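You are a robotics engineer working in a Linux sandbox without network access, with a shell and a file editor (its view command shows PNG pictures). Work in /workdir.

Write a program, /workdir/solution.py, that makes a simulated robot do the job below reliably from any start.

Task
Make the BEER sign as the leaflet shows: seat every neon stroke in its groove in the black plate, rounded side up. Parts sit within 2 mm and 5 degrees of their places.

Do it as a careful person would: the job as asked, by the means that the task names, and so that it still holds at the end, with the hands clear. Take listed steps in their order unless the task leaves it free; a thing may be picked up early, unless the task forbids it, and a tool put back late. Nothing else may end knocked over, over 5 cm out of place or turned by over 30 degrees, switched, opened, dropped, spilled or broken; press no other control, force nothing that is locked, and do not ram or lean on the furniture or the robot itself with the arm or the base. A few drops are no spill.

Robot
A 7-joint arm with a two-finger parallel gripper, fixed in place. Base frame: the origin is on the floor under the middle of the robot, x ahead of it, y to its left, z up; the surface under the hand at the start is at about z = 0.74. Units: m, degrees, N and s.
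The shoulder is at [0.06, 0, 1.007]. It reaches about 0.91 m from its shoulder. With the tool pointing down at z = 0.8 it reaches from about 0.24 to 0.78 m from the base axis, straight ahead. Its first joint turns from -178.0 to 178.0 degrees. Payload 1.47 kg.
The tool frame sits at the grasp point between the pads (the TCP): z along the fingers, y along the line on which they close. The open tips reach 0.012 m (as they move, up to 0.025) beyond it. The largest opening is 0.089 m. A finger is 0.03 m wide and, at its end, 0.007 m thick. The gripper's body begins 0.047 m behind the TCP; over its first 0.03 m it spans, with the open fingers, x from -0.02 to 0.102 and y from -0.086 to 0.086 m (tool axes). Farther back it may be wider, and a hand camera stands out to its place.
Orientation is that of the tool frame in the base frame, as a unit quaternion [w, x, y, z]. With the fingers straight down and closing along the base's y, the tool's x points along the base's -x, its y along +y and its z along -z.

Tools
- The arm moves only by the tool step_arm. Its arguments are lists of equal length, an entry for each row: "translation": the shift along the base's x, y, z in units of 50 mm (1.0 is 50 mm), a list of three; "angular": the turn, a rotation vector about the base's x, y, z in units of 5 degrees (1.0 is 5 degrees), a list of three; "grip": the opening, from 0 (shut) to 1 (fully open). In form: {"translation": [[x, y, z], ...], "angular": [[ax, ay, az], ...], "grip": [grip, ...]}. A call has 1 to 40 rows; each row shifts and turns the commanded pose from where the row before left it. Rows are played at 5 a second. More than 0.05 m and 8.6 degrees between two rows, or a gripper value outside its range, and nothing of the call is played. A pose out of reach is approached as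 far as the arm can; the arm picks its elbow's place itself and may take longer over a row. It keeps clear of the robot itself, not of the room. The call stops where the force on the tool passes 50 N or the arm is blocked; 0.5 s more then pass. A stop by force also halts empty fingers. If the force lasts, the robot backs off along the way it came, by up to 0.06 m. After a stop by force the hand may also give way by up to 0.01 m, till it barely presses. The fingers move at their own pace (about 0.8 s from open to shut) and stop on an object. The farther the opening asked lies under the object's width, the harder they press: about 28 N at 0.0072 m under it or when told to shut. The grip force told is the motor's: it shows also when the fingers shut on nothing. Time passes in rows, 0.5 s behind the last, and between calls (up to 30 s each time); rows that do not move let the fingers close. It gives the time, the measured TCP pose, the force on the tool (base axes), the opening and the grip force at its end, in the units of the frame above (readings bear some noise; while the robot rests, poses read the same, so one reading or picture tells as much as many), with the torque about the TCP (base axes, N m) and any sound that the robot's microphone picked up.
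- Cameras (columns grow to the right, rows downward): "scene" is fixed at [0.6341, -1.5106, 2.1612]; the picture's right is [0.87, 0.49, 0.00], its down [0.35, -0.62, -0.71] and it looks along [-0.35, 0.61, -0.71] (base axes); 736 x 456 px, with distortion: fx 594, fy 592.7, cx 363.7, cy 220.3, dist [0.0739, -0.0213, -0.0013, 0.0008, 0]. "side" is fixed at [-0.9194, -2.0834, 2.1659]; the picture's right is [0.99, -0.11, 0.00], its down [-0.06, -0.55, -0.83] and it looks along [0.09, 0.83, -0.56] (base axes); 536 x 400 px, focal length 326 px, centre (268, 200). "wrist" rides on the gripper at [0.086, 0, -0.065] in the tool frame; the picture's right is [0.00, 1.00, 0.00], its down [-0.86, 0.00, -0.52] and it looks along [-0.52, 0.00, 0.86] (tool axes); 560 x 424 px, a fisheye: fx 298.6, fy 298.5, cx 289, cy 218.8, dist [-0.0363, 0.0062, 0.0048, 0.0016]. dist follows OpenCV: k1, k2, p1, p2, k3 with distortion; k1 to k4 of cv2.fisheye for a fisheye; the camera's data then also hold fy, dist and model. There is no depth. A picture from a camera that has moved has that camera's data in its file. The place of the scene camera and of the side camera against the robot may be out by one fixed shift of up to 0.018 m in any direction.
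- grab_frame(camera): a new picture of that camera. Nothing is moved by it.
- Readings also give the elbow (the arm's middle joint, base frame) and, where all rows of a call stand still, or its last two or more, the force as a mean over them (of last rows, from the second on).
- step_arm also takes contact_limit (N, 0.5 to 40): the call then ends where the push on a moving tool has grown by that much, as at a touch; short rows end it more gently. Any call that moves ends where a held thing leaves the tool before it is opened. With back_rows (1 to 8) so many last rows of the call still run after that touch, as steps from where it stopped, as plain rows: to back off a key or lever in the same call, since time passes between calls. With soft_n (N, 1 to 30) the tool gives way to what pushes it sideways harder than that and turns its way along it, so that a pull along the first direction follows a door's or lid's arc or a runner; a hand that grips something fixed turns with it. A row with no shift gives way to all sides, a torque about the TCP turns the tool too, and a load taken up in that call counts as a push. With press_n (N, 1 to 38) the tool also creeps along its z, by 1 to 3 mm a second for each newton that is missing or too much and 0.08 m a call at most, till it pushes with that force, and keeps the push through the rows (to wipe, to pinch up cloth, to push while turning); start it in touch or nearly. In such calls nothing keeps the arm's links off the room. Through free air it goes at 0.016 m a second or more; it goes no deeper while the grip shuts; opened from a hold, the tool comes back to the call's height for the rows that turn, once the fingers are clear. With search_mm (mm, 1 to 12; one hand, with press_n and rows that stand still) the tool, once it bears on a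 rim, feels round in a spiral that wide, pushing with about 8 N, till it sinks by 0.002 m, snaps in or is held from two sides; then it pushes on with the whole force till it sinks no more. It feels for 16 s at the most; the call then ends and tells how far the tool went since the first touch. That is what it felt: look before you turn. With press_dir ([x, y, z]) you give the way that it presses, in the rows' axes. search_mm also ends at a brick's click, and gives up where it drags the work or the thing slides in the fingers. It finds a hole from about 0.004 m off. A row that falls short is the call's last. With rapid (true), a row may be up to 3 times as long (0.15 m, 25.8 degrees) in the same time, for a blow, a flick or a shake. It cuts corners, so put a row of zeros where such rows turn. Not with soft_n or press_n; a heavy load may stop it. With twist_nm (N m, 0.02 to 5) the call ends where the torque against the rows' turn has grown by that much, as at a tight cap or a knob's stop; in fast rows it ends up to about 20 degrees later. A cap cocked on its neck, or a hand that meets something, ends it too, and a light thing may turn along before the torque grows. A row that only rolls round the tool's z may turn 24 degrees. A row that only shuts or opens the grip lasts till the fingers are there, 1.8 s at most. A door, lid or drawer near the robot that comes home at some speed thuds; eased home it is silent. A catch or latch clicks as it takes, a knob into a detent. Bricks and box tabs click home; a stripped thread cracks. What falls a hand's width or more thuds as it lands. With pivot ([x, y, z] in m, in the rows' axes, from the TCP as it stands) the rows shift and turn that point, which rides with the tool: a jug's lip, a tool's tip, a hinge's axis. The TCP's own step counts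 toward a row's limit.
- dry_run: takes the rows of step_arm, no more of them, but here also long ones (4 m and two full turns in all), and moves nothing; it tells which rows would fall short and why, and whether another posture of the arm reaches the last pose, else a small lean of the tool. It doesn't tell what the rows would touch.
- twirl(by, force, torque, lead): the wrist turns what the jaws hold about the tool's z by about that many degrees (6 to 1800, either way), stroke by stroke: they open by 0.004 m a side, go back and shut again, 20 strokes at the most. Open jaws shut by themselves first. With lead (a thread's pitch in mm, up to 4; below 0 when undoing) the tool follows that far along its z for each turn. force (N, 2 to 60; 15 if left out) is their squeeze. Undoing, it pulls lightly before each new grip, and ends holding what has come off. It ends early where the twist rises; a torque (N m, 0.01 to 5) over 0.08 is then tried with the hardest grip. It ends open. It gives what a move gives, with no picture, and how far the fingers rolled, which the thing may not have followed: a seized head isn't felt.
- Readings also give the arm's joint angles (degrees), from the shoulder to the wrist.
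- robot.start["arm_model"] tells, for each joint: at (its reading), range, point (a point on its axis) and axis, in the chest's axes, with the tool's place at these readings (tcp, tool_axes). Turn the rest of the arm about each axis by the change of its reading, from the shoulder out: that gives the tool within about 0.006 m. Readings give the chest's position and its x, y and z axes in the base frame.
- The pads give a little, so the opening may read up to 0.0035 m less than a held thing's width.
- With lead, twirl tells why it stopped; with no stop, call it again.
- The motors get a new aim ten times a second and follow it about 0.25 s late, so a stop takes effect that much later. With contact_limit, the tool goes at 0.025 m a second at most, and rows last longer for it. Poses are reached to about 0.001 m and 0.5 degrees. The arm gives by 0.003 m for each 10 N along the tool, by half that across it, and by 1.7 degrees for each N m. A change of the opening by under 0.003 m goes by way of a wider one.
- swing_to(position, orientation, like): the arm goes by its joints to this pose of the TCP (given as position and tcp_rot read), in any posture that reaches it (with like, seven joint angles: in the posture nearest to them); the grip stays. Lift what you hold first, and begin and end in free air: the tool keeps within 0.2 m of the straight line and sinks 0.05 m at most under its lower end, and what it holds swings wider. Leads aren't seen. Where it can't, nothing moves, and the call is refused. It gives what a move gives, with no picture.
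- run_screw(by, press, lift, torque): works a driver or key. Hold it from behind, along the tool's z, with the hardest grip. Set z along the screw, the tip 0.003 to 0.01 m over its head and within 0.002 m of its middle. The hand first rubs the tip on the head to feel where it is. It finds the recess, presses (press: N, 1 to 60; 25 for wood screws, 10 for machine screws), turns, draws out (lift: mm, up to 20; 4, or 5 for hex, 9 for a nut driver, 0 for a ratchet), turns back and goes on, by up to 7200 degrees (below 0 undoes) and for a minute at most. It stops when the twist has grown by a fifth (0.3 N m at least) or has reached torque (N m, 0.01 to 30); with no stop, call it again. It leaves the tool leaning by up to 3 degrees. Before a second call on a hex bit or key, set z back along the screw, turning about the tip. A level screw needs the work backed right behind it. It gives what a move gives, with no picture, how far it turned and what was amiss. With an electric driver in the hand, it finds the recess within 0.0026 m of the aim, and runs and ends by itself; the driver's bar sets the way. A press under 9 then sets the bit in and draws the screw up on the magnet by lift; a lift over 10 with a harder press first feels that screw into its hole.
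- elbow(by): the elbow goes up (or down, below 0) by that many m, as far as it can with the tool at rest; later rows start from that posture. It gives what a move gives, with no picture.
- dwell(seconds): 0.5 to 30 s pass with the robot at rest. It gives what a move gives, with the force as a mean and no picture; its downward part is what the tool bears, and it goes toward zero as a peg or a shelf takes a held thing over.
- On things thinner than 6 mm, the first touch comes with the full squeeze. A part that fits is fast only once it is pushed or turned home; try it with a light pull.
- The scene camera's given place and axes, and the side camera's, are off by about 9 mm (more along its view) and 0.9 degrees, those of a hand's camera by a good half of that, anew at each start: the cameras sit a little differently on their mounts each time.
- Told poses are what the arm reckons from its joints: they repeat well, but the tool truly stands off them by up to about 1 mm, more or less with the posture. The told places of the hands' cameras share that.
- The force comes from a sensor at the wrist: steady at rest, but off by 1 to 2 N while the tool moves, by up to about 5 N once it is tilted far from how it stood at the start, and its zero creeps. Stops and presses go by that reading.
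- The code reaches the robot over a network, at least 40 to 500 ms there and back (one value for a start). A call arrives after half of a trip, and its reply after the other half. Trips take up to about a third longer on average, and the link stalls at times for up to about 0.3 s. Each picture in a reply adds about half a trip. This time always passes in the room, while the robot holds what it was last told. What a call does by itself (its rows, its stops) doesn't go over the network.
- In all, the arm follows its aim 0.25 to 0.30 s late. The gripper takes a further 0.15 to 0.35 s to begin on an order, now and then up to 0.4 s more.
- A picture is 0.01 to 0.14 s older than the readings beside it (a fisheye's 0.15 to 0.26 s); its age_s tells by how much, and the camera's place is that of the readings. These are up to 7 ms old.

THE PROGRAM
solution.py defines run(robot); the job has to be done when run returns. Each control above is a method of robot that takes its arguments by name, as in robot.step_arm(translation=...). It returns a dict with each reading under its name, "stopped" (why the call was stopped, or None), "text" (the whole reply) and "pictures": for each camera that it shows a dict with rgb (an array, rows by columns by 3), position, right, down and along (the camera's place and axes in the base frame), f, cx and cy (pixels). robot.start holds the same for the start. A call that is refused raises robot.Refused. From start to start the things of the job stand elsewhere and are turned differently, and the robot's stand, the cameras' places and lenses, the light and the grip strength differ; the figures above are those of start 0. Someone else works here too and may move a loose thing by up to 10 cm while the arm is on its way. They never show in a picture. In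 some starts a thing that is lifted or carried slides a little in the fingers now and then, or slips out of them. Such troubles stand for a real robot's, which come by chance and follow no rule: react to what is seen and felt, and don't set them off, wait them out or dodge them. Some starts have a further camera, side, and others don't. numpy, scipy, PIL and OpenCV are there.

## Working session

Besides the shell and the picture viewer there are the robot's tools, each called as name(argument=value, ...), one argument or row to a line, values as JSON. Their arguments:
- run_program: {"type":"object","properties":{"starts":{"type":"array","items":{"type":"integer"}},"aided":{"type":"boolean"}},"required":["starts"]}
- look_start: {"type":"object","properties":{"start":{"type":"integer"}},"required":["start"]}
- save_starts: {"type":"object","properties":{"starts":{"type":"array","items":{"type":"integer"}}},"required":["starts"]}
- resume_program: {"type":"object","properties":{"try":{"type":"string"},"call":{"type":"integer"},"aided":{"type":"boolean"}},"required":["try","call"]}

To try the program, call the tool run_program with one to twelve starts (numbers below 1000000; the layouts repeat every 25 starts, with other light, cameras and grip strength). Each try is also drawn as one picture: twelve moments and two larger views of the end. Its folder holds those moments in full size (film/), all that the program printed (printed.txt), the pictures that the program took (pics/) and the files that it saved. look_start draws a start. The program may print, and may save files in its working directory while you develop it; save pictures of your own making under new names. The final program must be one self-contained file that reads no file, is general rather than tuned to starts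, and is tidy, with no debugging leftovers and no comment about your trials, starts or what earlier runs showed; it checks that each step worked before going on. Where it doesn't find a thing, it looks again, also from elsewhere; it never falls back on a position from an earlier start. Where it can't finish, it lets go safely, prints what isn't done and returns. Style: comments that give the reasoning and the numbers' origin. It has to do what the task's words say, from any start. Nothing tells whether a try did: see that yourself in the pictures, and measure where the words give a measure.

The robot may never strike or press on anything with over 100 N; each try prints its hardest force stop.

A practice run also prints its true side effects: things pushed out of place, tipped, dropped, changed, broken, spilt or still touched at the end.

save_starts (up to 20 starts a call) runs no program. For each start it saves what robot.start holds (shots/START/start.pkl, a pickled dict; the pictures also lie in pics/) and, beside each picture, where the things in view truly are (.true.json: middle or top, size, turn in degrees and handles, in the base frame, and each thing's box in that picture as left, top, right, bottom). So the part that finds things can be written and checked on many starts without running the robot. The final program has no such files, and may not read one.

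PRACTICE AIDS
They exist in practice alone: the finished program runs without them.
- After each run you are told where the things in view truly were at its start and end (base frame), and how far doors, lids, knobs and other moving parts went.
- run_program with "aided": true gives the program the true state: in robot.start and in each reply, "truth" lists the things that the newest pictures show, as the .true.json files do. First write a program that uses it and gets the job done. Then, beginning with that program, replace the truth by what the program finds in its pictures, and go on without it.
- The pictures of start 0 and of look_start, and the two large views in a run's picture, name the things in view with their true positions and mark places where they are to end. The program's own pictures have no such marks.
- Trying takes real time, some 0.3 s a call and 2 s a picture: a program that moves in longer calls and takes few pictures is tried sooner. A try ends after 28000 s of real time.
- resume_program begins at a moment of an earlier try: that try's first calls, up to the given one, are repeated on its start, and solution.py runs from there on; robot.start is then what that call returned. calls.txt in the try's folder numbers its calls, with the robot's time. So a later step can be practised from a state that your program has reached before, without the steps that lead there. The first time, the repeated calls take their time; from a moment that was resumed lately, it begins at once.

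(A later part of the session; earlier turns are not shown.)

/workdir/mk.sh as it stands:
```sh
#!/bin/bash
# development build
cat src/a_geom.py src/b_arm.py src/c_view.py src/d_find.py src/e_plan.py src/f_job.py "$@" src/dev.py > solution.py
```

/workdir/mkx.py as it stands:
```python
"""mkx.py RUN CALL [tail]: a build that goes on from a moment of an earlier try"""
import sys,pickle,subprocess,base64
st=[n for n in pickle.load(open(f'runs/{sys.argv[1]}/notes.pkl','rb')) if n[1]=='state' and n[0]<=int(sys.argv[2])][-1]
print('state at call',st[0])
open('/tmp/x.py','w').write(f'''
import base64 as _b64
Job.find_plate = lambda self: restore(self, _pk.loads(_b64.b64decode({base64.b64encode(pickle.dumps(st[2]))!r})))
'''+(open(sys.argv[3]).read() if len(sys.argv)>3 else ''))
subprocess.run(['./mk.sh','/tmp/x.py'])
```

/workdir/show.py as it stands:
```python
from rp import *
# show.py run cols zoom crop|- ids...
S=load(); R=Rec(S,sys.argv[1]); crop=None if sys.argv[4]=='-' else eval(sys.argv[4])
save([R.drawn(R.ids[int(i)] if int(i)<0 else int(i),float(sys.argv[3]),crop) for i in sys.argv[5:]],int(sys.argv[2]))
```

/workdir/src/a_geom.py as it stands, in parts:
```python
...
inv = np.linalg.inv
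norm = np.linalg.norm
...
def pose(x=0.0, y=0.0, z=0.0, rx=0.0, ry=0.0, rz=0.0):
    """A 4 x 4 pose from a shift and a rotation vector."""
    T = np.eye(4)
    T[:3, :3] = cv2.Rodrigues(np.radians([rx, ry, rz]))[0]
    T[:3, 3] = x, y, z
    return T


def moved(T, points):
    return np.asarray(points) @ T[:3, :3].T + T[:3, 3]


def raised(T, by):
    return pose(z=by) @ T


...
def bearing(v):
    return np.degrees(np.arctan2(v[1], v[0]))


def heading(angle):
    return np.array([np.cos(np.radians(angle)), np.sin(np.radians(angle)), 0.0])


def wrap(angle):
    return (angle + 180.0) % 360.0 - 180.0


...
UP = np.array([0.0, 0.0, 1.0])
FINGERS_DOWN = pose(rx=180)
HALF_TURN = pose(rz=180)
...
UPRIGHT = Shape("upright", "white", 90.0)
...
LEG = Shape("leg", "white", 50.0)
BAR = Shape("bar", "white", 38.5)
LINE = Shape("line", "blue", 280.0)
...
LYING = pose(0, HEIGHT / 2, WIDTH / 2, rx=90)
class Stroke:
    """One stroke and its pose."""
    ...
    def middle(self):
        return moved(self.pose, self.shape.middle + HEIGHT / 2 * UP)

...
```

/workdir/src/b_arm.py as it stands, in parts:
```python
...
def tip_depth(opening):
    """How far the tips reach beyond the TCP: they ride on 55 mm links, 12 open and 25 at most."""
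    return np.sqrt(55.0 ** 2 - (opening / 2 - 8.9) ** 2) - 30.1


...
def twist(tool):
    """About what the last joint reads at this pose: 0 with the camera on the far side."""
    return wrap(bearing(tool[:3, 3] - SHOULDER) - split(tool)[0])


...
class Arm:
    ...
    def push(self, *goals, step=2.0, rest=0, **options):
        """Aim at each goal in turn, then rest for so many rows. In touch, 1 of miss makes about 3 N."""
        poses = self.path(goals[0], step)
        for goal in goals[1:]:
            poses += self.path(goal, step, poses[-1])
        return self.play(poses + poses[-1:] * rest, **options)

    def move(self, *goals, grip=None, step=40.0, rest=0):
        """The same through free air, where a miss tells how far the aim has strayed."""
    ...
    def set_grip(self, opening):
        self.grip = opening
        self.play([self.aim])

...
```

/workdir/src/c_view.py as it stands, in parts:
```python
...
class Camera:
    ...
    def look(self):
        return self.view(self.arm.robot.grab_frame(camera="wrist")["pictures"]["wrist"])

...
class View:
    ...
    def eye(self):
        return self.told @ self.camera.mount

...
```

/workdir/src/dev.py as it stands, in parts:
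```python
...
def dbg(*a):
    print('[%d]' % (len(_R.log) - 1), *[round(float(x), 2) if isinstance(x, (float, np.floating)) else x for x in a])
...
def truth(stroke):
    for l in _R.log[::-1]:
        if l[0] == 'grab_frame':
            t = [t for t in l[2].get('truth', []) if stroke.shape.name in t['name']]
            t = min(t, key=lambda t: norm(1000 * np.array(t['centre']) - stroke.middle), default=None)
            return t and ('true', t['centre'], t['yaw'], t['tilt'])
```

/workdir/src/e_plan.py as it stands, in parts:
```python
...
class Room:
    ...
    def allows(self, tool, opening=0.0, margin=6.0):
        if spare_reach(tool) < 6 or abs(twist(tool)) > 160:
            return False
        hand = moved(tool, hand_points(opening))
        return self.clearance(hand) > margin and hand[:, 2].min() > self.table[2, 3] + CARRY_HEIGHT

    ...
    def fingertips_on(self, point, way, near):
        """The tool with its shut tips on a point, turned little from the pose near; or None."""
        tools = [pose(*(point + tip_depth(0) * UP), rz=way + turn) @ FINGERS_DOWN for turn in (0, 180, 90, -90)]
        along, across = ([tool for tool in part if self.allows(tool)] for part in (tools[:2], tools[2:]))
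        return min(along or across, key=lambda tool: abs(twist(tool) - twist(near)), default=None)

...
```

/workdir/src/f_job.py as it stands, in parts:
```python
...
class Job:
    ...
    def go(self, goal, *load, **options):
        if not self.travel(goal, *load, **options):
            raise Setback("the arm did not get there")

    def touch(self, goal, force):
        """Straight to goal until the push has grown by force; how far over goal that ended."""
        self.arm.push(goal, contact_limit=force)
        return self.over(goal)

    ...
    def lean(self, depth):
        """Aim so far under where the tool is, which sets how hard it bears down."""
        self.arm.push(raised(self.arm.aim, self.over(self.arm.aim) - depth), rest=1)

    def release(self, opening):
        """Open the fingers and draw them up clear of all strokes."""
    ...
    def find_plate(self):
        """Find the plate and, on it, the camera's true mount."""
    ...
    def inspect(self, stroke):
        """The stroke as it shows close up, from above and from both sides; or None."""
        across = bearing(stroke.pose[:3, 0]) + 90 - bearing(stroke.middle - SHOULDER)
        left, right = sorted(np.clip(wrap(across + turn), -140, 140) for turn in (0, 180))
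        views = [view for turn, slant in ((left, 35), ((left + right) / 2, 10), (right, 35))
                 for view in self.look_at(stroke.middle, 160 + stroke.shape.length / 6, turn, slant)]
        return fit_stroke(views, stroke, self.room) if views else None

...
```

```bash
cd /workdir && head -3 runs/012_start3/calls.txt | cut -c1-200; tail -4 runs/012_start3/calls.txt | cut -c1-200; cat rp.py; cat lg; cat odd; python3 show.py 012_start3 3 2 "(170,100,410,280)" 6 8 10 40 42 44
```

```text
1 3.8 s swing_to
2 6.7 s step_arm
3 7.1 s grab_frame
206 535.1 s step_arm
207 536.4 s step_arm
208 539.3 s step_arm
209 543.7 s step_arm
"""offline replay helpers"""
import pickle,cv2,numpy as np,sys,importlib.util
np.set_printoptions(precision=2,suppress=True,linewidth=200)
def load(path='solution.py'):
    sp=importlib.util.spec_from_file_location('sol',path); m=importlib.util.module_from_spec(sp); sys.modules['sol']=m; sp.loader.exec_module(m); return m
def fat(x):
    x=dict(x); x['pictures']={c:{**p,'rgb':cv2.imdecode(p['rgb'],1)} for c,p in x.get('pictures',{}).items()}; return x
class End(BaseException): pass
class Replay:
    class Refused(Exception): pass
    def __init__(s,d,stop=None):
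        s.all=pickle.load(open(f'runs/{d}/rec.pkl','rb')); s.start=fat(s.all[0][2]); s.log=s.all[:1]; s.stop=stop or len(s.all)
    def __getattr__(s,n):
        def f(**k):
            i=len(s.log)
            if i>=min(s.stop,len(s.all)): raise End()
            if s.all[i][0]!=n: print('diverged at',i,n,s.all[i][0]); raise End()
            s.log.append(s.all[i])
            if isinstance(s.all[i][2],str): raise s.Refused(s.all[i][2])
            return fat(s.all[i][2])
        return f
class Rec:
    """calibrated access to the pictures of a run"""
    def __init__(s,S,d,ncal=7):
        import os
        s.S=S; s.r=Replay(d); S._R=s.r; s.arm=S.Arm(s.r); s.cam=S.Camera(s.arm); s.ids=[i for i,l in enumerate(s.r.all) if l[0]=='grab_frame']
        s.notes=pickle.load(open(f'runs/{d}/notes.pkl','rb')) if os.path.exists(f'runs/{d}/notes.pkl') else [(0,'cal',pickle.load(open(f'runs/{d}/cal.pkl','rb')))]
        s.plate,s.cam.mount,s.cam.lens,old=[n[2] for n in s.notes if n[1]=='cal'][-1]
        vs=[s.view(i) for i in s.ids[:9]]
        s.fix=S.pose(*np.median(s.cam.shifts,0)) if old is not None else np.eye(4); s.plate=s.fix@s.plate
    def drawn(s,i,zoom=1,crop=None):
        S=s.S; v=s.view(i); im=cv2.resize(np.asarray(v.picture['rgb']),None,fx=zoom,fy=zoom,interpolation=cv2.INTER_CUBIC)
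        for j,k,x in s.notes:
            if (j==i and k in('fit','plate')) or (k=='fit3' and 0<=j-i<=5):
                m,T=(S.plate_edges,x) if k=='plate' else (S.EDGES[[h for h in S.SHAPES if h.name==x[0]][0]],x[1])
                q=v.project(S.moved(T,m((S.inv(T)@v.eye)[:3,3])[0]))
                for a,b in ((q+.5)*zoom-.5).round().astype(int): cv2.circle(im,(a,b),int(zoom>2),(255,0,0) if k!='plate' else (0,255,0),-1)
        if crop: im=im[int(crop[1]*zoom):int(crop[3]*zoom),int(crop[0]*zoom):int(crop[2]*zoom)].copy()
        cv2.putText(im,str(i),(5,15),0,.5,(255,255,0)); return im
    def view(s,i):
        j=i
        while s.r.all[j][0] in('grab_frame','dry_run') or isinstance(s.r.all[j][2],str): j-=1
        s.arm.read(s.r.all[j][2]); s.r.log=s.r.all[:i]; return s.cam.look()
def save(ims,cols,name='v/a.png'):
    h=max(i.shape[0] for i in ims); w=max(i.shape[1] for i in ims)
    ims=[np.pad(np.dstack([i]*3) if i.ndim==2 else i,((0,h-i.shape[0]),(0,w-i.shape[1]),(0,0))) for i in ims]
    ims=ims+[ims[0]*0]*(-len(ims)%cols)
    cv2.imwrite(name,np.vstack([np.hstack(ims[i:i+cols]) for i in range(0,len(ims),cols)])[:,:,::-1].clip(0,255).astype(np.uint8))
#!/bin/bash
# lg run from to
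grep -v '^$' runs/$1/printed.txt | sed 's/  */ /g; s/\[ /[/g; s/ \]/]/g; s/\. / /g; s/\.\]/]/g; s/-0 /0 /g' | awk -F'[][]' -v a=${2:-0} -v b=${3:-99999} '$2+0>=a && $2+0<=b'
#!/bin/bash
# only the lines of a log that tell of trouble
./lg $1 | awk '/SETBACK|NOT|survey|wiggle|REFUSED|left the tool|thud|cal |not done|Not done|!!/ {print; next} /press/ { s=$0; sub(/.*press \[/,"",s); sub(/\].*/,"",s); n=split(s,a," "); for(i=1;i<=n;i++) if (a[i]>0.7||a[i]<-1.2) {print; next} }' | cut -c1-200
```

View /workdir/v/a.png

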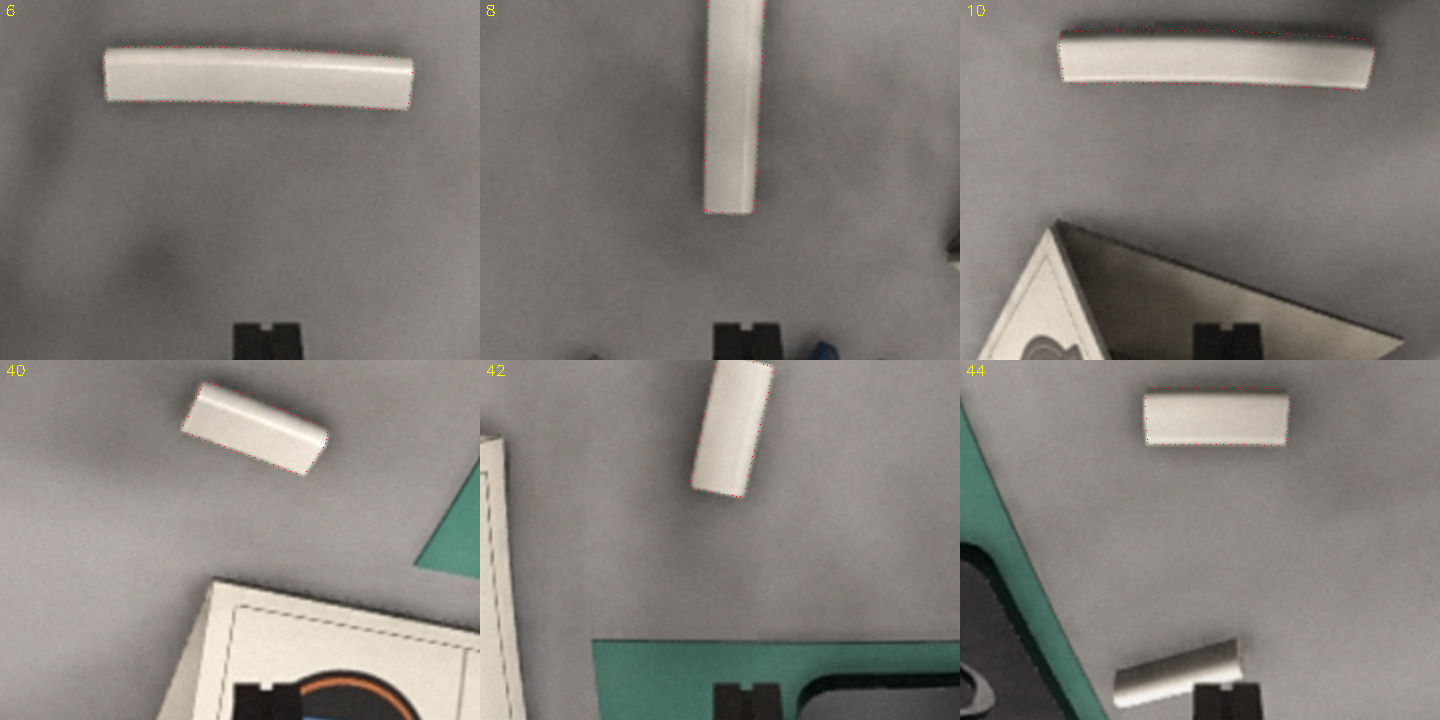

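```bash
cd /workdir && cat > x_right2.py <<'EOF'
def _work(self):
    self.find_plate(); room, arm = self.room, self.arm
    L = []
    for shape, x, y, ax in ((BAR, 581.7, -266.1, (-0.2, -0.98)), (LEG, 475.8, -229.9, (0.18, -0.98)), (UPRIGHT, 472.7, 257.7, (0.18, 0.98)), (BAR, 454.4, -409.8, (0.87, -0.5)), (UPRIGHT, 682.5, 258.2, (0.91, 0.42))):
        s = Stroke(shape, pose(x, y, room.table[2, 3], rz=bearing(ax)) @ LYING)
        room.loose.remove(min((o for o in room.loose if o.shape is shape), key=lambda o: norm(o.middle - s.middle)))
        L.append(s)
    room.loose += L
    for s, alpha in zip(L, (20, 16, 20, 24, 20)):
        room.loose.remove(s)
        ax = s.pose[:3, 0]
        for k in range(2):
            s = self.inspect(s)
            if s is None or not s.lying: break
            if s.pose[:3, 0] @ ax < 0:
                dbg('WRONG SIDE'); s.pose = s.pose @ inv(LYING) @ HALF_TURN @ LYING
            ground = pose(*s.middle[:2], room.table[2, 3], rz=bearing(s.pose[:3, 0]))
            # pad edge frame
            op = 30
            tools = [ground @ pose(0, -11, 7 * np.sin(np.radians(alpha)), rx=alpha) @ pose(0, op / 2, tip_depth(op), rz=turn) @ FINGERS_DOWN for turn in (0, 180)]
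            tools = [t for t in tools if room.allows(t, op, 10)]
            if not tools: dbg('no tool'); break
            tool = min(tools, key=lambda t: abs(twist(t)))
            self.go(raised(tool, 45), grip=op); arm.move(raised(tool, 14))
            table = self.touch(raised(tool, -5), 4) - 5
            dbg('== stand up', s.shape.name, alpha, table, arm.force)
            P = lambda a, u: pose(*(a * ground[:3, 1] + (table + u) * UP)) @ tool
            arm.push(P(0, 0.2), P(5, 0.2), step=2, rest=2); dbg(' at', moved(inv(ground), arm.tool[:3, 3]) - moved(inv(ground), tool[:3, 3]), arm.force)
            arm.push(P(7.5, 5), step=1.5, rest=2); self.camera.look(); dbg(truth(s))
            arm.push(P(12, 10), step=1.5, rest=2); self.camera.look(); dbg(truth(s))
            arm.push(P(16, 12), step=1.5, rest=2); self.camera.look(); dbg(truth(s))
            arm.push(P(20, 13), step=1.5, rest=2); self.camera.look(); dbg(truth(s))
            arm.move(P(20, 40), step=5)
        if s: room.loose.append(s)
    # friction
    for name, p in (('pad on table', moved(room.table, [0, -175, 0])),) + tuple(('stroke on table', s.middle + 4 * UP) for s in room.loose if s.lying)[:1]:
        t = room.fingertips_on(p, 0, arm.aim)
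        self.go(raised(t, 40), grip=0, ); arm.move(raised(t, 10), rest=4); f0 = arm.force.copy()
        self.touch(raised(t, -5), 4); self.lean(2.5)
        for i in range(6):
            arm.push(pose(x=1.5) @ arm.aim, rest=3); dbg(name, arm.tool[:3, 3] - t[:3, 3], arm.force - f0)
        arm.move(raised(arm.aim, 40))
Job.work = _work
EOF
python3 mkx.py 011_start3 43 x_right2.py
```

```text
state at call 43
```

resume_program(
  try="012_start3",
  call=209,
  aided=true,
)

```text
start 3: the program ran to its end; ended at 925 s after 180 calls; force stops 0; side effects: none; picture: runs/013_start3/film.png
truly, at the start (base frame, m): white neon upright middle [0.34, 0.231, 0.748], turned -172.0 degrees; white neon upright middle [0.412, 0.29, 0.748], turned -97.0 degrees; white neon upright middle [0.479, 0.257, 0.748], turned -99.0 degrees; white neon upright middle [0.681, 0.262, 0.748], turned 25.0 degrees; white neon bow middle [0.541, 0.238, 0.748], turned 159.0 degrees; white neon bow middle [0.403, 0.379, 0.748], turned 125.0 degrees; white neon bow middle [0.565, -0.372, 0.748], turned 26.0 degrees; short white neon bar middle [0.357, -0.303, 0.748], turned -36.0 degrees; short white neon bar middle [0.35, -0.241, 0.748], turned 51.0 degrees; short white neon bar middle [0.452, -0.413, 0.748], turned -30.0 degrees; short white neon bar middle [0.278, -0.106, 0.748], turned 155.0 degrees; short white neon bar middle [0.58, -0.265, 0.748], turned -102.0 degrees; short white neon bar middle [0.421, -0.231, 0.748], turned 101.0 degrees; white neon leg middle [0.473, -0.23, 0.748], turned -80.0 degrees; long blue neon line middle [0.472, 0.182, 0.748], turned -3.0 degrees; long blue neon line middle [0.269, -0.294, 0.748], turned 86.0 degrees
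truly, at the end (base frame, m): white neon upright middle [0.34, 0.231, 0.748], turned -172.0 degrees; white neon upright middle [0.412, 0.29, 0.748], turned -97.0 degrees; white neon upright middle [0.466, 0.259, 0.744], turned -100.0 degrees; white neon upright middle [0.683, 0.258, 0.744], turned 25.0 degrees; white neon bow middle [0.541, 0.238, 0.748], turned 159.0 degrees; white neon bow middle [0.403, 0.379, 0.748], turned 125.0 degrees; white neon bow middle [0.565, -0.372, 0.748], turned 26.0 degrees; short white neon bar middle [0.357, -0.303, 0.748], turned -36.0 degrees; short white neon bar middle [0.457, -0.404, 0.744], turned -30.0 degrees; short white neon bar middle [0.278, -0.106, 0.748], turned 155.0 degrees; short white neon bar middle [0.583, -0.266, 0.744], turned -102.0 degrees; short white neon bar middle [0.421, -0.231, 0.748], turned 101.0 degrees; white neon leg middle [0.482, -0.229, 0.744], turned -80.0 degrees; long blue neon line middle [0.472, 0.182, 0.748], turned -3.0 degrees; long blue neon line middle [0.269, -0.294, 0.748], turned 86.0 degrees; orange neon arc middle [0.55, 0.411, 0.748], turned 143.0 degrees
```

```bash
cd /workdir && ./lg 013_start3 | grep -v inspect | cut -c1-150
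```

```text
[6] at [577.44 -265.07 744.03] lying axis [-0.2 -0.98 -0] 0.84 0.85 ('true', [0.578, -0.265, 0.744], -101.0, 90)
[9] == stand up bar 20 -0.23 [0.1 0.6 0.8]
[10] at [-0.08 4.33 -0.33] [0.6 0.25 0.84]
[12] ('true', [0.58, -0.265, 0.744], -102.0, 90)
[14] ('true', [0.58, -0.265, 0.744], -102.0, 90)
[16] ('true', [0.58, -0.265, 0.744], -102.0, 90)
[18] ('true', [0.58, -0.265, 0.744], -102.0, 90)
[25] at [579.99 -265.2 744.02] lying axis [-0.2 -0.98 -0] 0.79 0.79 ('true', [0.58, -0.265, 0.744], -102.0, 90)
[28] == stand up bar 20 -0.13 [0.1 -0.1 0.5]
[29] at [0.08 4.92 -0.23] [0.13 -0.01 -0.22]
[31] ('true', [0.583, -0.266, 0.744], -102.0, 90)
[33] ('true', [0.583, -0.266, 0.744], -102.0, 90)
[35] ('true', [0.583, -0.266, 0.744], -102.0, 90)
[37] ('true', [0.583, -0.266, 0.744], -102.0, 90)
[44] at [475.91 -229.6 744.03] lying axis [0.17 -0.98 -0] 0.72 0.72 ('true', [0.476, -0.23, 0.744], -80.0, 90)
[47] == stand up leg 16 -0.3 [0.2 0.3 0.5]
[48] at [0.17 4.32 -0.2] [0.1 0.42 0.19]
[50] ('true', [0.479, -0.229, 0.744], -80.0, 90)
[52] ('true', [0.479, -0.229, 0.744], -80.0, 90)
[54] ('true', [0.479, -0.229, 0.744], -80.0, 90)
[56] ('true', [0.479, -0.229, 0.744], -80.0, 90)
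[63] at [478.84 -229.07 744.03] lying axis [0.17 -0.99 -0] 0.72 0.72 ('true', [0.479, -0.229, 0.744], -80.0, 90)
[66] == stand up leg 16 -0.2 [0.6 0.7 0.8]
[67] at [-0.66 5.25 -0.3] [0.43 0.21 0.07]
[69] ('true', [0.482, -0.229, 0.744], -80.0, 90)
[71] ('true', [0.482, -0.229, 0.744], -80.0, 90)
[73] ('true', [0.482, -0.229, 0.744], -80.0, 90)
[75] ('true', [0.482, -0.229, 0.744], -80.0, 90)
[82] at [472.81 257.9 744.02] lying axis [0.18 0.98 -0] 0.73 0.73 ('true', [0.473, 0.258, 0.744], -100.0, 90)
[85] == stand up upright 20 -0.73 [0 1.6 1.8]
[86] at [-0.61 5.31 -0.43] [0.6 0.58 0.4]
[88] ('true', [0.469, 0.258, 0.744], -100.0, 90)
[90] ('true', [0.469, 0.258, 0.744], -100.0, 90)
[92] ('true', [0.469, 0.258, 0.744], -100.0, 90)
[94] ('true', [0.469, 0.258, 0.744], -100.0, 90)
[101] at [469.13 258.6 744.03] lying axis [0.18 0.98 0] 0.72 0.73 ('true', [0.469, 0.258, 0.744], -100.0, 90)
[104] == stand up upright 20 -0.43 [0.6 0.2 2.3]
[105] at [0.47 5.52 -0.33] [0.69 0.44 0.18]
[107] ('true', [0.466, 0.259, 0.744], -100.0, 90)
[109] ('true', [0.466, 0.259, 0.744], -100.0, 90)
[111] ('true', [0.466, 0.259, 0.744], -100.0, 90)
[113] ('true', [0.466, 0.259, 0.744], -100.0, 90)
[120] at [454.35 -409.38 744.02] lying axis [0.87 -0.5 -0] 0.82 0.82 ('true', [0.454, -0.409, 0.744], -30.0, 90)
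[123] == stand up bar 24 -0.41 [0.3 0.7 0.3]
[124] at [-0.1 5.36 -0.51] [0.35 0.4 0.07]
[126] ('true', [0.456, -0.406, 0.744], -30.0, 90)
[128] ('true', [0.456, -0.406, 0.744], -30.0, 90)
[130] ('true', [0.456, -0.406, 0.744], -30.0, 90)
[132] ('true', [0.456, -0.406, 0.744], -30.0, 90)
[139] at [455.74 -406.68 744.02] lying axis [0.87 -0.5 -0] 0.77 0.77 ('true', [0.456, -0.406, 0.744], -30.0, 90)
[142] == stand up bar 24 -0.41 [-0.2 0.6 1.5]
[143] at [0.01 5.19 -0.21] [0.43 0.15 0.48]
[145] ('true', [0.457, -0.404, 0.744], -30.0, 90)
[147] ('true', [0.457, -0.404, 0.744], -30.0, 90)
[149] ('true', [0.457, -0.404, 0.744], -30.0, 90)
[151] ('true', [0.457, -0.404, 0.744], -30.0, 90)
[158] at [682.78 258 744.02] lying axis [0.91 0.42 -0] 0.9 0.91 ('true', [0.683, 0.258, 0.744], 25.0, 90)
[158] no tool
[163] pad on table [0.69 -0.16 -0.19] [-4.28 -0.04 8.5]
[164] pad on table [1.49 -0.26 0.11] [-5.38 -0.35 9.04]
[165] pad on table [4.09 -0.26 -0.09] [-3.39 -0.55 7.73]
[166] pad on table [4.99 -0.16 0.01] [-5.9 -0.49 8.88]
[167] pad on table [4.99 -0.16 0.01] [-8.8 -0.8 11.05]
[168] pad on table [5.09 -0.16 0.01] [-12.1 -0.94 15.65]
[174] stroke on table [0.61 -1.3 -0.1] [-2.92 1.08 4.53]
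[175] stroke on table [1.91 -1.7 -0.1] [-3.24 0.76 4.97]
[176] stroke on table [2.91 -1.7 -0] [-3.2 -0.16 4.81]
[177] stroke on table [4.11 -1.6 -0.2] [-4.29 0.48 6.55]
[178] stroke on table [6.51 -1.3 -0.1] [-3.18 -0.31 4.84]
[179] stroke on table [7.91 -1.3 0.1] [-2.97 -0.64 4.64]
Not done: upright of the B, upright of the first E, upright of the second E, upright of the R, upper bow of the B, lower bow of the B, bow of the R, l
```

```bash
cd /workdir && cat > x_right3.py <<'EOF'
def _work(self):
    self.find_plate(); room, arm = self.room, self.arm
    L = []
    for shape, x, y, ax in ((BAR, 577.5, -265.1, (-0.2, -0.98)), (LEG, 475.8, -229.9, (0.18, -0.98)), (UPRIGHT, 472.7, 257.7, (0.18, 0.98)), (BAR, 454.4, -409.8, (0.87, -0.5)), (UPRIGHT, 682.5, 258.2, (0.91, 0.42))):
        s = Stroke(shape, pose(x, y, room.table[2, 3], rz=bearing(ax)) @ LYING)
        room.loose.remove(min((o for o in room.loose if o.shape is shape), key=lambda o: norm(o.middle - s.middle)))
        L.append(s)
    room.loose += L
    for s, e in zip(L, (4.5, 3, 4.5, 6, 7.5)):
        room.loose.remove(s)
        ax = s.pose[:3, 0]
        for k in range(3):
            s = self.inspect(s)
            if s is None or not s.lying or k == 2: break
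            if k == 0 and s.pose[:3, 0] @ ax < 0:
                dbg('WRONG SIDE'); s.pose = s.pose @ inv(LYING) @ HALF_TURN @ LYING
            ground = pose(*s.middle[:2], room.table[2, 3], rz=bearing(s.pose[:3, 0]))
            op = 17
            tools = [ground @ pose(0, 8 - e - op / 2, tip_depth(op), rz=turn) @ FINGERS_DOWN for turn in (0, 180)]
            tools = [t for t in tools if room.allows(t, op, 10)]
            if not tools: dbg('no tool'); break
            tool = min(tools, key=lambda t: abs(twist(t)))
            self.go(raised(tool, 45), grip=op); arm.move(raised(tool, 14), rest=1)
            top = self.touch(raised(tool, 3), 3) + 3
            dbg('== stand up', s.shape.name, e, top, arm.force)
            P = lambda a, u: pose(*(a * ground[:3, 1] + (top + u) * UP)) @ tool
            if e == 4.5:
                for a, u in ((0, -1.2), (4, -1.2), (8, -2.5), (10, -4.5), (11, -6)):
                    arm.push(P(a, u), step=1.5, rest=2); self.camera.look()
                    dbg(' at', moved(inv(ground), arm.tool[:3, 3]) - moved(inv(ground), tool[:3, 3]), arm.force, truth(s))
            else:
                arm.push(*[P(a, u) for a, u in ((0, -1.2), (4, -1.2), (8, -2.5), (10, -4.5), (11, -6))], step=1.5)
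            arm.move(P(13, -4), P(13, 35), step=5)
        if s: room.loose.append(s)
Job.work = _work
EOF
python3 mkx.py 011_start3 43 x_right3.py
```

```text
state at call 43
```

resume_program(
  try="012_start3",
  call=209,
  aided=true,
)

```text
start 3: the program ran to its end; ended at 903 s after 156 calls; force stops 0; side effects: none; picture: runs/014_start3/film.png
truly, at the start (base frame, m): white neon upright middle [0.34, 0.231, 0.748], turned -172.0 degrees; white neon upright middle [0.412, 0.29, 0.748], turned -97.0 degrees; white neon upright middle [0.479, 0.257, 0.748], turned -99.0 degrees; white neon upright middle [0.681, 0.262, 0.748], turned 25.0 degrees; white neon bow middle [0.541, 0.238, 0.748], turned 159.0 degrees; white neon bow middle [0.403, 0.379, 0.748], turned 125.0 degrees; white neon bow middle [0.565, -0.372, 0.748], turned 26.0 degrees; short white neon bar middle [0.357, -0.303, 0.748], turned -36.0 degrees; short white neon bar middle [0.35, -0.241, 0.748], turned 51.0 degrees; short white neon bar middle [0.452, -0.413, 0.748], turned -30.0 degrees; short white neon bar middle [0.278, -0.106, 0.748], turned 155.0 degrees; short white neon bar middle [0.58, -0.265, 0.748], turned -102.0 degrees; short white neon bar middle [0.421, -0.231, 0.748], turned 101.0 degrees; white neon leg middle [0.473, -0.23, 0.748], turned -80.0 degrees; long blue neon line middle [0.472, 0.182, 0.748], turned -3.0 degrees; long blue neon line middle [0.269, -0.294, 0.748], turned 86.0 degrees
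truly, at the end (base frame, m): white neon upright middle [0.34, 0.231, 0.748], turned -172.0 degrees; white neon upright middle [0.412, 0.29, 0.748], turned -97.0 degrees; white neon upright middle [0.458, 0.261, 0.744], turned -100.0 degrees; white neon upright middle [0.68, 0.263, 0.748], turned 25.0 degrees; white neon bow middle [0.541, 0.238, 0.748], turned 159.0 degrees; white neon bow middle [0.403, 0.379, 0.748], turned 125.0 degrees; white neon bow middle [0.565, -0.372, 0.748], turned 26.0 degrees; short white neon bar middle [0.357, -0.303, 0.748], turned -36.0 degrees; short white neon bar middle [0.35, -0.241, 0.748], turned 51.0 degrees; short white neon bar middle [0.458, -0.402, 0.748], turned -30.0 degrees; short white neon bar middle [0.278, -0.106, 0.748], turned 155.0 degrees; short white neon bar middle [0.592, -0.268, 0.744], turned -101.0 degrees; short white neon bar middle [0.421, -0.231, 0.748], turned 101.0 degrees; white neon leg middle [0.49, -0.228, 0.744], turned -80.0 degrees; long blue neon line middle [0.472, 0.182, 0.748], turned -3.0 degrees; long blue neon line middle [0.269, -0.294, 0.748], turned 86.0 degrees
```

```bash
cd /workdir && ./lg $(ls runs | tail -1) | cut -c1-150
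```

```text
[6] inspect bar [(0.63, -90), (0.48, 90), (0.31, 0)]
[6] at [577.53 -265.06 744.02] lying axis [-0.2 -0.98 -0] 0.87 0.87 ('true', [0.578, -0.265, 0.744], -101.0, 90)
[9] == stand up bar 4.5 8.18 [0.4 0.7 0.9]
[11] at [-0.07 -0.46 8.18] [0.96 -0.38 2.13] ('true', [0.578, -0.265, 0.744], -101.0, 90)
[13] at [-0.28 3.58 7.68] [0.63 -0.49 2.64] ('true', [0.58, -0.265, 0.747], -101.0, 61)
[15] at [-0.21 7.78 5.18] [0.7 0.5 1.32] ('true', [0.583, -0.266, 0.748], -101.0, 32)
[17] at [-0.55 9.45 3.58] [0.1 0.41 0.34] ('true', [0.581, -0.265, 0.744], -102.0, 90)
[19] at [0.2 10.31 1.48] [0.39 0.28 0] ('true', [0.583, -0.266, 0.744], -101.0, 90)
[26] inspect bar [(0.66, -90), (0.45, 90), (0.31, 0)]
[26] at [584.43 -266 744.02] lying axis [-0.2 -0.98 -0] 0.87 0.85 ('true', [0.584, -0.266, 0.744], -102.0, 90)
[29] == stand up bar 4.5 8.08 [0.4 0.5 0.6]
[31] at [-0.17 -0.16 7.98] [0.13 0.28 2.27] ('true', [0.584, -0.266, 0.744], -102.0, 90)
[33] at [0.07 4.17 7.48] [0.97 0.5 2.31] ('true', [0.588, -0.267, 0.747], -102.0, 57)
[35] at [0.08 8.15 5.18] [0.31 0.57 0.06] ('true', [0.587, -0.267, 0.744], -101.0, 90)
[37] at [0.52 10.49 3.88] [0.34 0.49 0.16] ('true', [0.589, -0.267, 0.744], -101.0, 90)
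[39] at [0.3 11.06 2.38] [0.25 0.32 -0.05] ('true', [0.59, -0.267, 0.744], -101.0, 90)
[46] inspect bar [(0.43, 0), (0.24, 90), (0.23, -90)]
[46] at [590.33 -267.72 748.02] axis [-0.19 -0.98 -0] 0.48 0.48 ('true', [0.592, -0.268, 0.744], -101.0, 90)
[52] inspect leg [(0.53, -90), (0.48, 90), (0.33, 0)]
[52] at [476.03 -229.47 744.03] lying axis [0.18 -0.98 -0] 0.81 0.79 ('true', [0.476, -0.23, 0.744], -80.0, 90)
[55] == stand up leg 3 8.08 [0.3 0.1 0.7]
[63] inspect leg [(0.64, -90), (0.19, 0), (0.17, 90)]
[63] at [485.28 -227.84 744.03] lying axis [0.17 -0.98 -0] 0.74 0.74 ('true', [0.485, -0.228, 0.744], -80.0, 90)
[66] == stand up leg 3 7.98 [0.3 0.4 0.3]
[74] inspect leg [(0.61, -90), (0.4, 90), (0.35, 0)]
[74] at [489.72 -227.55 744.03] lying axis [0.16 -0.99 -0] 0.7 0.72 ('true', [0.49, -0.228, 0.744], -80.0, 90)
[80] inspect upright [(0.61, -90), (0.36, 90), (0.34, 0)]
[80] at [472.81 258.03 744.02] lying axis [0.18 0.98 -0] 0.76 0.78 ('true', [0.473, 0.258, 0.744], -100.0, 90)
[83] == stand up upright 4.5 8.18 [-0.1 0.1 0.9]
[85] at [0.23 -0.43 7.98] [0.48 0.14 2.18] ('true', [0.473, 0.258, 0.744], -100.0, 90)
[87] at [0.28 3.84 7.88] [-0.03 0.85 2.43] ('true', [0.47, 0.258, 0.747], -100.0, 59)
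[89] at [-0.34 7.9 6.18] [0.52 0.04 0.56] ('true', [0.472, 0.258, 0.744], -100.0, 90)
[91] at [-0.05 8.56 5.68] [2.74 0.07 3.05] ('true', [0.472, 0.258, 0.744], -100.0, 90)
[93] at [-0.07 8.66 5.18] [2.89 -0.05 3.91] ('true', [0.472, 0.258, 0.745], -100.0, 100)
[100] inspect upright [(0.63, -90), (0.33, 0), (0.21, 90)]
[100] at [464.54 259.22 744.02] lying axis [0.17 0.99 -0] 0.72 0.72 ('true', [0.465, 0.259, 0.744], -99.0, 90)
[103] == stand up upright 4.5 7.98 [0.2 0.6 0.7]
[105] at [-0.25 -0.27 7.98] [0.44 0.44 2.38] ('true', [0.465, 0.259, 0.744], -99.0, 90)
[107] at [-0.18 5.32 7.28] [-0.74 0.28 3.34] ('true', [0.461, 0.26, 0.747], -99.0, 48)
[109] at [-0.35 8.13 5.48] [0.4 0.33 -0.22] ('true', [0.462, 0.259, 0.744], -100.0, 90)
[111] at [0.22 10.76 3.28] [0.83 0.36 0.65] ('true', [0.458, 0.261, 0.744], -100.0, 92)
[113] at [-0.15 11.81 2.28] [0.33 0.28 0.31] ('true', [0.459, 0.261, 0.744], -100.0, 90)
[120] inspect upright [(0.61, -90), (0.41, 90), (0.33, 0)]
[120] at [457.77 260.79 744.02] lying axis [0.17 0.99 -0] 0.69 0.69 ('true', [0.458, 0.261, 0.744], -100.0, 90)
[127] inspect bar [(0.6, -90), (0.42, 90), (0.31, 0)]
[127] at [454.23 -409.38 744.03] lying axis [0.87 -0.5 -0] 0.82 0.83 ('true', [0.454, -0.409, 0.744], -30.0, 90)
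[130] == stand up bar 6 8.08 [-0.1 0.9 0.9]
[138] inspect bar [(0.26, -90), (0.18, 0), (0.09, 90)]
[145] inspect upright [(0.67, -90), (0.61, 90), (0.14, 0)]
[145] at [683.02 257.97 744.03] lying axis [0.91 0.42 -0] 0.83 0.83 ('true', [0.683, 0.258, 0.744], 25.0, 90)
[148] == stand up upright 7.5 7.98 [0.3 0.7 1]
[156] inspect upright [(0.66, 0), (0.29, -90), (0.15, 90)]
[156] at [680.15 263.31 748.02] axis [0.91 0.42 -0] 0.72 0.72 ('true', [0.68, 0.263, 0.748], 25.0, 0)
Not done: upright of the B, upright of the first E, upright of the second E, upright of the R, upper bow of the B, lower bow of the B, bow of the R, l
```

```bash
cd /workdir && cat > x_right4.py <<'EOF'
def _work(self):
    self.find_plate(); room, arm = self.room, self.arm
    def see(s):
        self.camera.look(); t = truth(s)
        yaw = t[2] if abs(wrap(t[2] - bearing(s.pose[:3, 0]))) < 90 else t[2] + 180
        g = pose(1000 * t[1][0], 1000 * t[1][1], room.table[2, 3], rz=yaw)
        return Stroke(s.shape, g @ LYING if t[3] > 45 else g), t[3]
    for shape, x, y, ax, lying in ((BAR, 577.5, -265.1, (-0.2, -0.98), 1), (LEG, 475.8, -229.9, (0.18, -0.98), 1), (UPRIGHT, 472.7, 257.7, (0.18, 0.98), 1), (LINE, 269, -294, heading(86), 0)):
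        s = Stroke(shape, pose(x, y, room.table[2, 3], rz=bearing(ax)) @ (LYING if lying else np.eye(4)))
        for op, press, step in ((13, 1.2, 1.5), (13, 2.2, 1.5), (28, 1.2, 1.5), (28, 2.2, 1.5), (13, 1.6, 3), (28, 1.6, 3)):
            if not s.lying:
                p = s.pose
                t = room.fingertips_on(moved(p, [0, 15, 11]), bearing(p[:3, 0]), arm.aim)
                self.go(raised(t, 30), grip=0); arm.move(t); arm.move(pose(*-12 * p[:3, 1]) @ t, step=5); arm.move(raised(arm.aim, 40), rest=2)
                s, _ = see(s)
            ground = pose(*s.middle[:2], room.table[2, 3], rz=bearing(s.pose[:3, 0]))
            tools = [ground @ pose(0, - op / 2, tip_depth(op), rz=turn) @ FINGERS_DOWN for turn in (0, 180)]
            tool = min([t for t in tools if room.allows(t, op, 10)], key=lambda t: abs(twist(t)))
            self.go(raised(tool, 35), grip=op); arm.move(raised(tool, 14), rest=1)
            top = self.touch(raised(tool, 3), 3) + 3
            P = lambda a, u: pose(*(a * ground[:3, 1] + (top + u) * UP)) @ tool
            arm.push(P(0, -press), P(17 if op < 20 else 21, -press), step=step)
            end = moved(inv(ground), arm.tool[:3, 3]) - moved(inv(ground), tool[:3, 3])
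            w = 0
            if op < 20:
                arm.set_grip(5); w = arm.opening
            self.release(max(op, 17)); arm.move(arm.aim, rest=1)
            s, tilt = see(s)
            dbg('==', shape.name, op, press, step, 'end', end, 'w', w, 'tilt', tilt, 'moved', moved(inv(ground), s.middle)[:2])
Job.work = _work
EOF
python3 mkx.py 011_start3 43 x_right4.py
```

```text
state at call 43
```

resume_program(
  try="012_start3",
  call=209,
  aided=true,
)

```text
start 3: the program ran to its end; ended at 618 s after 43 calls; force stops 0; side effects: none; picture: runs/015_start3/film.png
truly, at the start (base frame, m): white neon upright middle [0.34, 0.231, 0.748], turned -172.0 degrees; white neon upright middle [0.412, 0.29, 0.748], turned -97.0 degrees; white neon upright middle [0.479, 0.257, 0.748], turned -99.0 degrees; white neon upright middle [0.681, 0.262, 0.748], turned 25.0 degrees; white neon bow middle [0.541, 0.238, 0.748], turned 159.0 degrees; white neon bow middle [0.403, 0.379, 0.748], turned 125.0 degrees; white neon bow middle [0.565, -0.372, 0.748], turned 26.0 degrees; short white neon bar middle [0.357, -0.303, 0.748], turned -36.0 degrees; short white neon bar middle [0.35, -0.241, 0.748], turned 51.0 degrees; short white neon bar middle [0.452, -0.413, 0.748], turned -30.0 degrees; short white neon bar middle [0.278, -0.106, 0.748], turned 155.0 degrees; short white neon bar middle [0.58, -0.265, 0.748], turned -102.0 degrees; short white neon bar middle [0.421, -0.231, 0.748], turned 101.0 degrees; white neon leg middle [0.473, -0.23, 0.748], turned -80.0 degrees; long blue neon line middle [0.472, 0.182, 0.748], turned -3.0 degrees; long blue neon line middle [0.269, -0.294, 0.748], turned 86.0 degrees
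truly, at the end (base frame, m): white neon upright middle [0.34, 0.231, 0.748], turned -172.0 degrees; white neon upright middle [0.412, 0.29, 0.748], turned -97.0 degrees; white neon upright middle [0.473, 0.258, 0.744], turned -100.0 degrees; white neon upright middle [0.683, 0.258, 0.744], turned 25.0 degrees; white neon bow middle [0.541, 0.238, 0.748], turned 159.0 degrees; white neon bow middle [0.403, 0.379, 0.748], turned 125.0 degrees; white neon bow middle [0.565, -0.372, 0.748], turned 26.0 degrees; short white neon bar middle [0.357, -0.303, 0.748], turned -36.0 degrees; short white neon bar middle [0.35, -0.241, 0.748], turned 51.0 degrees; short white neon bar middle [0.454, -0.409, 0.744], turned -30.0 degrees; short white neon bar middle [0.278, -0.106, 0.748], turned 155.0 degrees; short white neon bar middle [0.602, -0.269, 0.748], turned -101.0 degrees; short white neon bar middle [0.421, -0.231, 0.748], turned 101.0 degrees; white neon leg middle [0.476, -0.23, 0.744], turned -80.0 degrees; long blue neon line middle [0.472, 0.182, 0.748], turned -3.0 degrees; long blue neon line middle [0.269, -0.294, 0.748], turned 86.0 degrees
```

```bash
cd /workdir && ./lg $(ls runs | tail -1) | cut -c1-150
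```

```text
[9] == bar 13 1.2 1.5 end [0.49 17.11 7.73] w 4.4 tilt 90 moved [-0.62 7.53]
[18] == bar 13 2.2 1.5 end [-0.2 16.44 5.73] w 8.7 tilt 90 moved [0.22 4.12]
[26] == bar 28 1.2 1.5 end [-0.88 21.16 7.11] w 0 tilt 90 moved [-0.19 0.98]
[34] == bar 28 2.2 1.5 end [-0.51 21.34 5.51] w 0 tilt 90 moved [0 -0]
[43] == bar 13 1.6 3 end [-0.24 17.15 6.03] w 8.7 tilt 0 moved [-0.33 12.16]
[9999] !! CRASH Traceback (most recent call last):
[9999] !! File "solution.py", line 1704, in run
[9999] !! try: _run(r)
[9999] !! ~~~~^^^
[9999] !! File "solution.py", line 1639, in run
[9999] !! job.work()
[9999] !! ~~~~~~~~^^
[9999] !! File "solution.py", line 1662, in _work
[9999] !! self.go(raised(t, 30), grip=0); arm.move(t); arm.move(pose(*-12 * p[:3, 1]) @ t, step=5); arm.move(raised(arm.aim, 40), rest=2)
[9999] !! ~~~~~~^^^^^^^
[9999] !! File "solution.py", line 29, in raised
[9999] !! return pose(z=by) @ T
[9999] !! ~~~~~~~~~~~^~~
[9999] !! ValueError: matmul: Input operand 1 does not have enough dimensions (has 0, gufunc core with signature (n?,k),(k,m?)->(n?,m?) requires 1)
[9999] !! 
```

```bash
cd /workdir && python3 show.py 015_start3 5 2 "(220,90,360,260)" 9 18 26 34 43; cp v/a.png v/b.png;  python3 show.py 014_start3 5 2 "(220,160,360,330)" 11 13 15 17 107; python3 -c "
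import cv2,numpy as np
cv2.imwrite('v/a.png',np.vstack([cv2.imread('v/b.png'),cv2.imread('v/a.png')]))"
```

```text
(no output)
```

View /workdir/v/a.png

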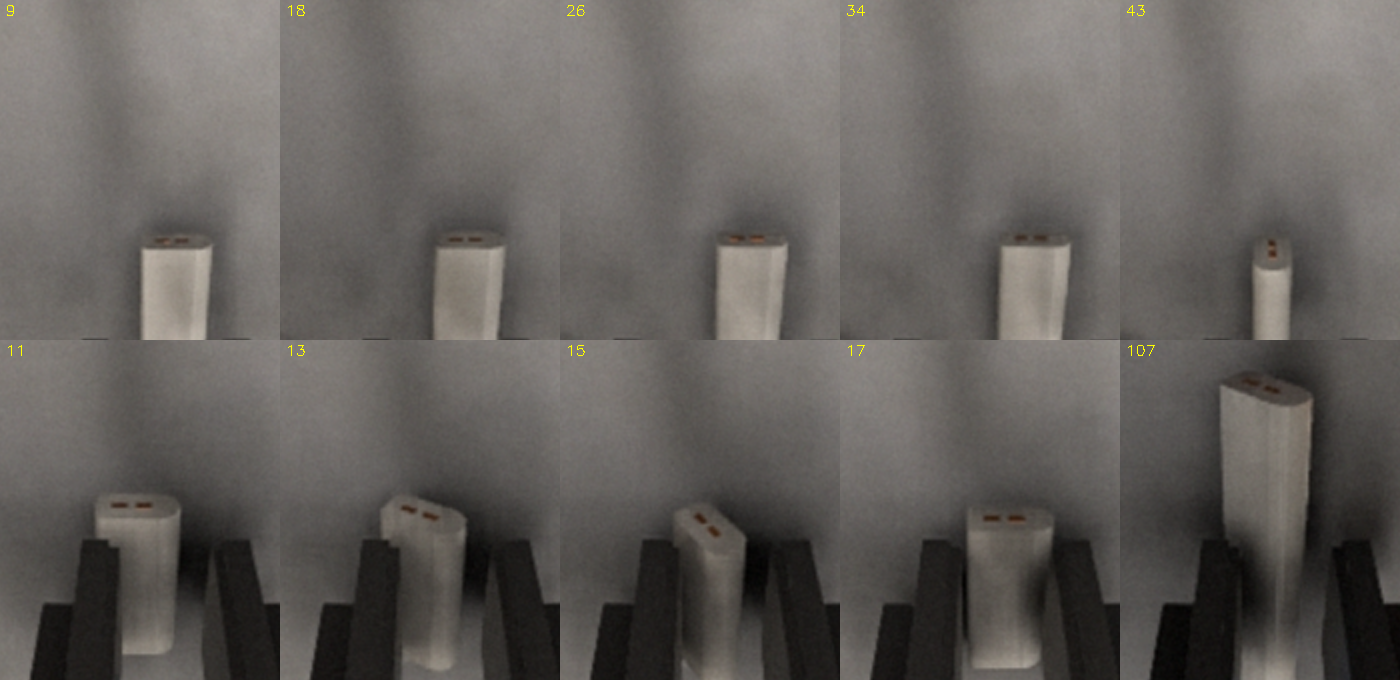

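```bash
cd /workdir && cat > x_right4.py <<'EOF'
def _work(self):
    self.find_plate(); room, arm = self.room, self.arm
    def see(s):
        self.camera.look(); t = truth(s)
        yaw = t[2] if abs(wrap(t[2] - bearing(s.pose[:3, 0]))) < 90 else t[2] + 180
        g = pose(1000 * t[1][0], 1000 * t[1][1], room.table[2, 3], rz=yaw)
        return Stroke(s.shape, g @ LYING if t[3] > 45 else g), t[3]
    A = ((0, -1.2), (4, -1.2), (8, -2.5), (10, -4.5), (11, -6))
    B = ((0, -1.2), (7, -1.2), (11, -2.5), (13, -5))
    for shape, x, y, ax, lying in ((BAR, 454.4, -409.8, (0.87, -0.5), 1), (LEG, 475.8, -229.9, (0.18, -0.98), 1), (UPRIGHT, 472.7, 257.7, (0.18, 0.98), 1), (LINE, 269, -294, heading(86), 0)):
        s = Stroke(shape, pose(x, y, room.table[2, 3], rz=bearing(ax)) @ (LYING if lying else np.eye(4)))
        for e, path in ((6.5, A), (8, A), (9.5, A), (6.5, B), (8, B), (9.5, B)):
            op = 17
            if not s.lying:
                p = s.pose
                t = room.fingertips_on(moved(p, [0, 15, 11]), bearing(p[:3, 0]), arm.aim)
                if t is None: break
                self.go(raised(t, 30), grip=0); arm.move(t, pose(*-12 * p[:3, 1]) @ t, raised(t, 40), step=5, rest=2)
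                s, _ = see(s)
            ground = pose(*s.middle[:2], room.table[2, 3], rz=bearing(s.pose[:3, 0]))
            tools = [ground @ pose(0, 8 - e - op / 2, tip_depth(op), rz=turn) @ FINGERS_DOWN for turn in (0, 180)]
            tool = min([t for t in tools if room.allows(t, op, 10)], key=lambda t: abs(twist(t)))
            self.go(raised(tool, 35), grip=op); arm.move(raised(tool, 14), rest=1)
            top = self.touch(raised(tool, 3), 3) + 3
            P = lambda a, u: pose(*(a * ground[:3, 1] + (top + u) * UP)) @ tool
            arm.push(*[P(a, u) for a, u in path], step=1.5)
            end = moved(inv(ground), arm.tool[:3, 3]) - moved(inv(ground), tool[:3, 3]); f = arm.force
            t0 = see(s)[1]
            arm.move(P(a := path[-1][0] + 2.5, -4), P(a, 35), step=5, rest=1)
            s, tilt = see(s)
            dbg('==', shape.name, e, 'AB'[path is B], 'end', end[1:], f, 'tilt', t0, tilt, 'moved', moved(inv(ground), s.middle)[1])
Job.work = _work
EOF
python3 mkx.py 011_start3 43 x_right4.py
```

```text
state at call 43
```

resume_program(
  try="012_start3",
  call=209,
  aided=true,
)

```text
start 3: the program ran to its end; ended at 886 s after 183 calls; force stops 0; side effects: none; picture: runs/016_start3/film.png
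truly, at the start (base frame, m): white neon upright middle [0.34, 0.231, 0.748], turned -172.0 degrees; white neon upright middle [0.412, 0.29, 0.748], turned -97.0 degrees; white neon upright middle [0.479, 0.257, 0.748], turned -99.0 degrees; white neon upright middle [0.681, 0.262, 0.748], turned 25.0 degrees; white neon bow middle [0.541, 0.238, 0.748], turned 159.0 degrees; white neon bow middle [0.403, 0.379, 0.748], turned 125.0 degrees; white neon bow middle [0.565, -0.372, 0.748], turned 26.0 degrees; short white neon bar middle [0.357, -0.303, 0.748], turned -36.0 degrees; short white neon bar middle [0.35, -0.241, 0.748], turned 51.0 degrees; short white neon bar middle [0.452, -0.413, 0.748], turned -30.0 degrees; short white neon bar middle [0.278, -0.106, 0.748], turned 155.0 degrees; short white neon bar middle [0.58, -0.265, 0.748], turned -102.0 degrees; short white neon bar middle [0.421, -0.231, 0.748], turned 101.0 degrees; white neon leg middle [0.473, -0.23, 0.748], turned -80.0 degrees; long blue neon line middle [0.472, 0.182, 0.748], turned -3.0 degrees; long blue neon line middle [0.269, -0.294, 0.748], turned 86.0 degrees
truly, at the end (base frame, m): white neon upright middle [0.683, 0.258, 0.744], turned 25.0 degrees; white neon bow middle [0.541, 0.238, 0.748], turned 159.0 degrees; white neon bow middle [0.565, -0.372, 0.748], turned 26.0 degrees; short white neon bar middle [0.357, -0.303, 0.748], turned -36.0 degrees; short white neon bar middle [0.35, -0.241, 0.748], turned 51.0 degrees; short white neon bar middle [0.463, -0.39, 0.744], turned -29.0 degrees; short white neon bar middle [0.278, -0.106, 0.748], turned 155.0 degrees; short white neon bar middle [0.578, -0.265, 0.744], turned -101.0 degrees; short white neon bar middle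 [0.421, -0.231, 0.748], turned 101.0 degrees; white neon leg middle [0.475, -0.228, 0.748], turned -81.0 degrees; long blue neon line middle [0.472, 0.182, 0.748], turned -3.0 degrees; long blue neon line middle [0.258, -0.293, 0.744], turned 85.0 degrees; orange neon arc middle [0.55, 0.411, 0.748], turned 143.0 degrees; orange neon arc middle [0.494, -0.503, 0.748], turned -23.0 degrees; grooved black plate middle [0.46, -0.02, 0.747], turned -90.0 degrees
```

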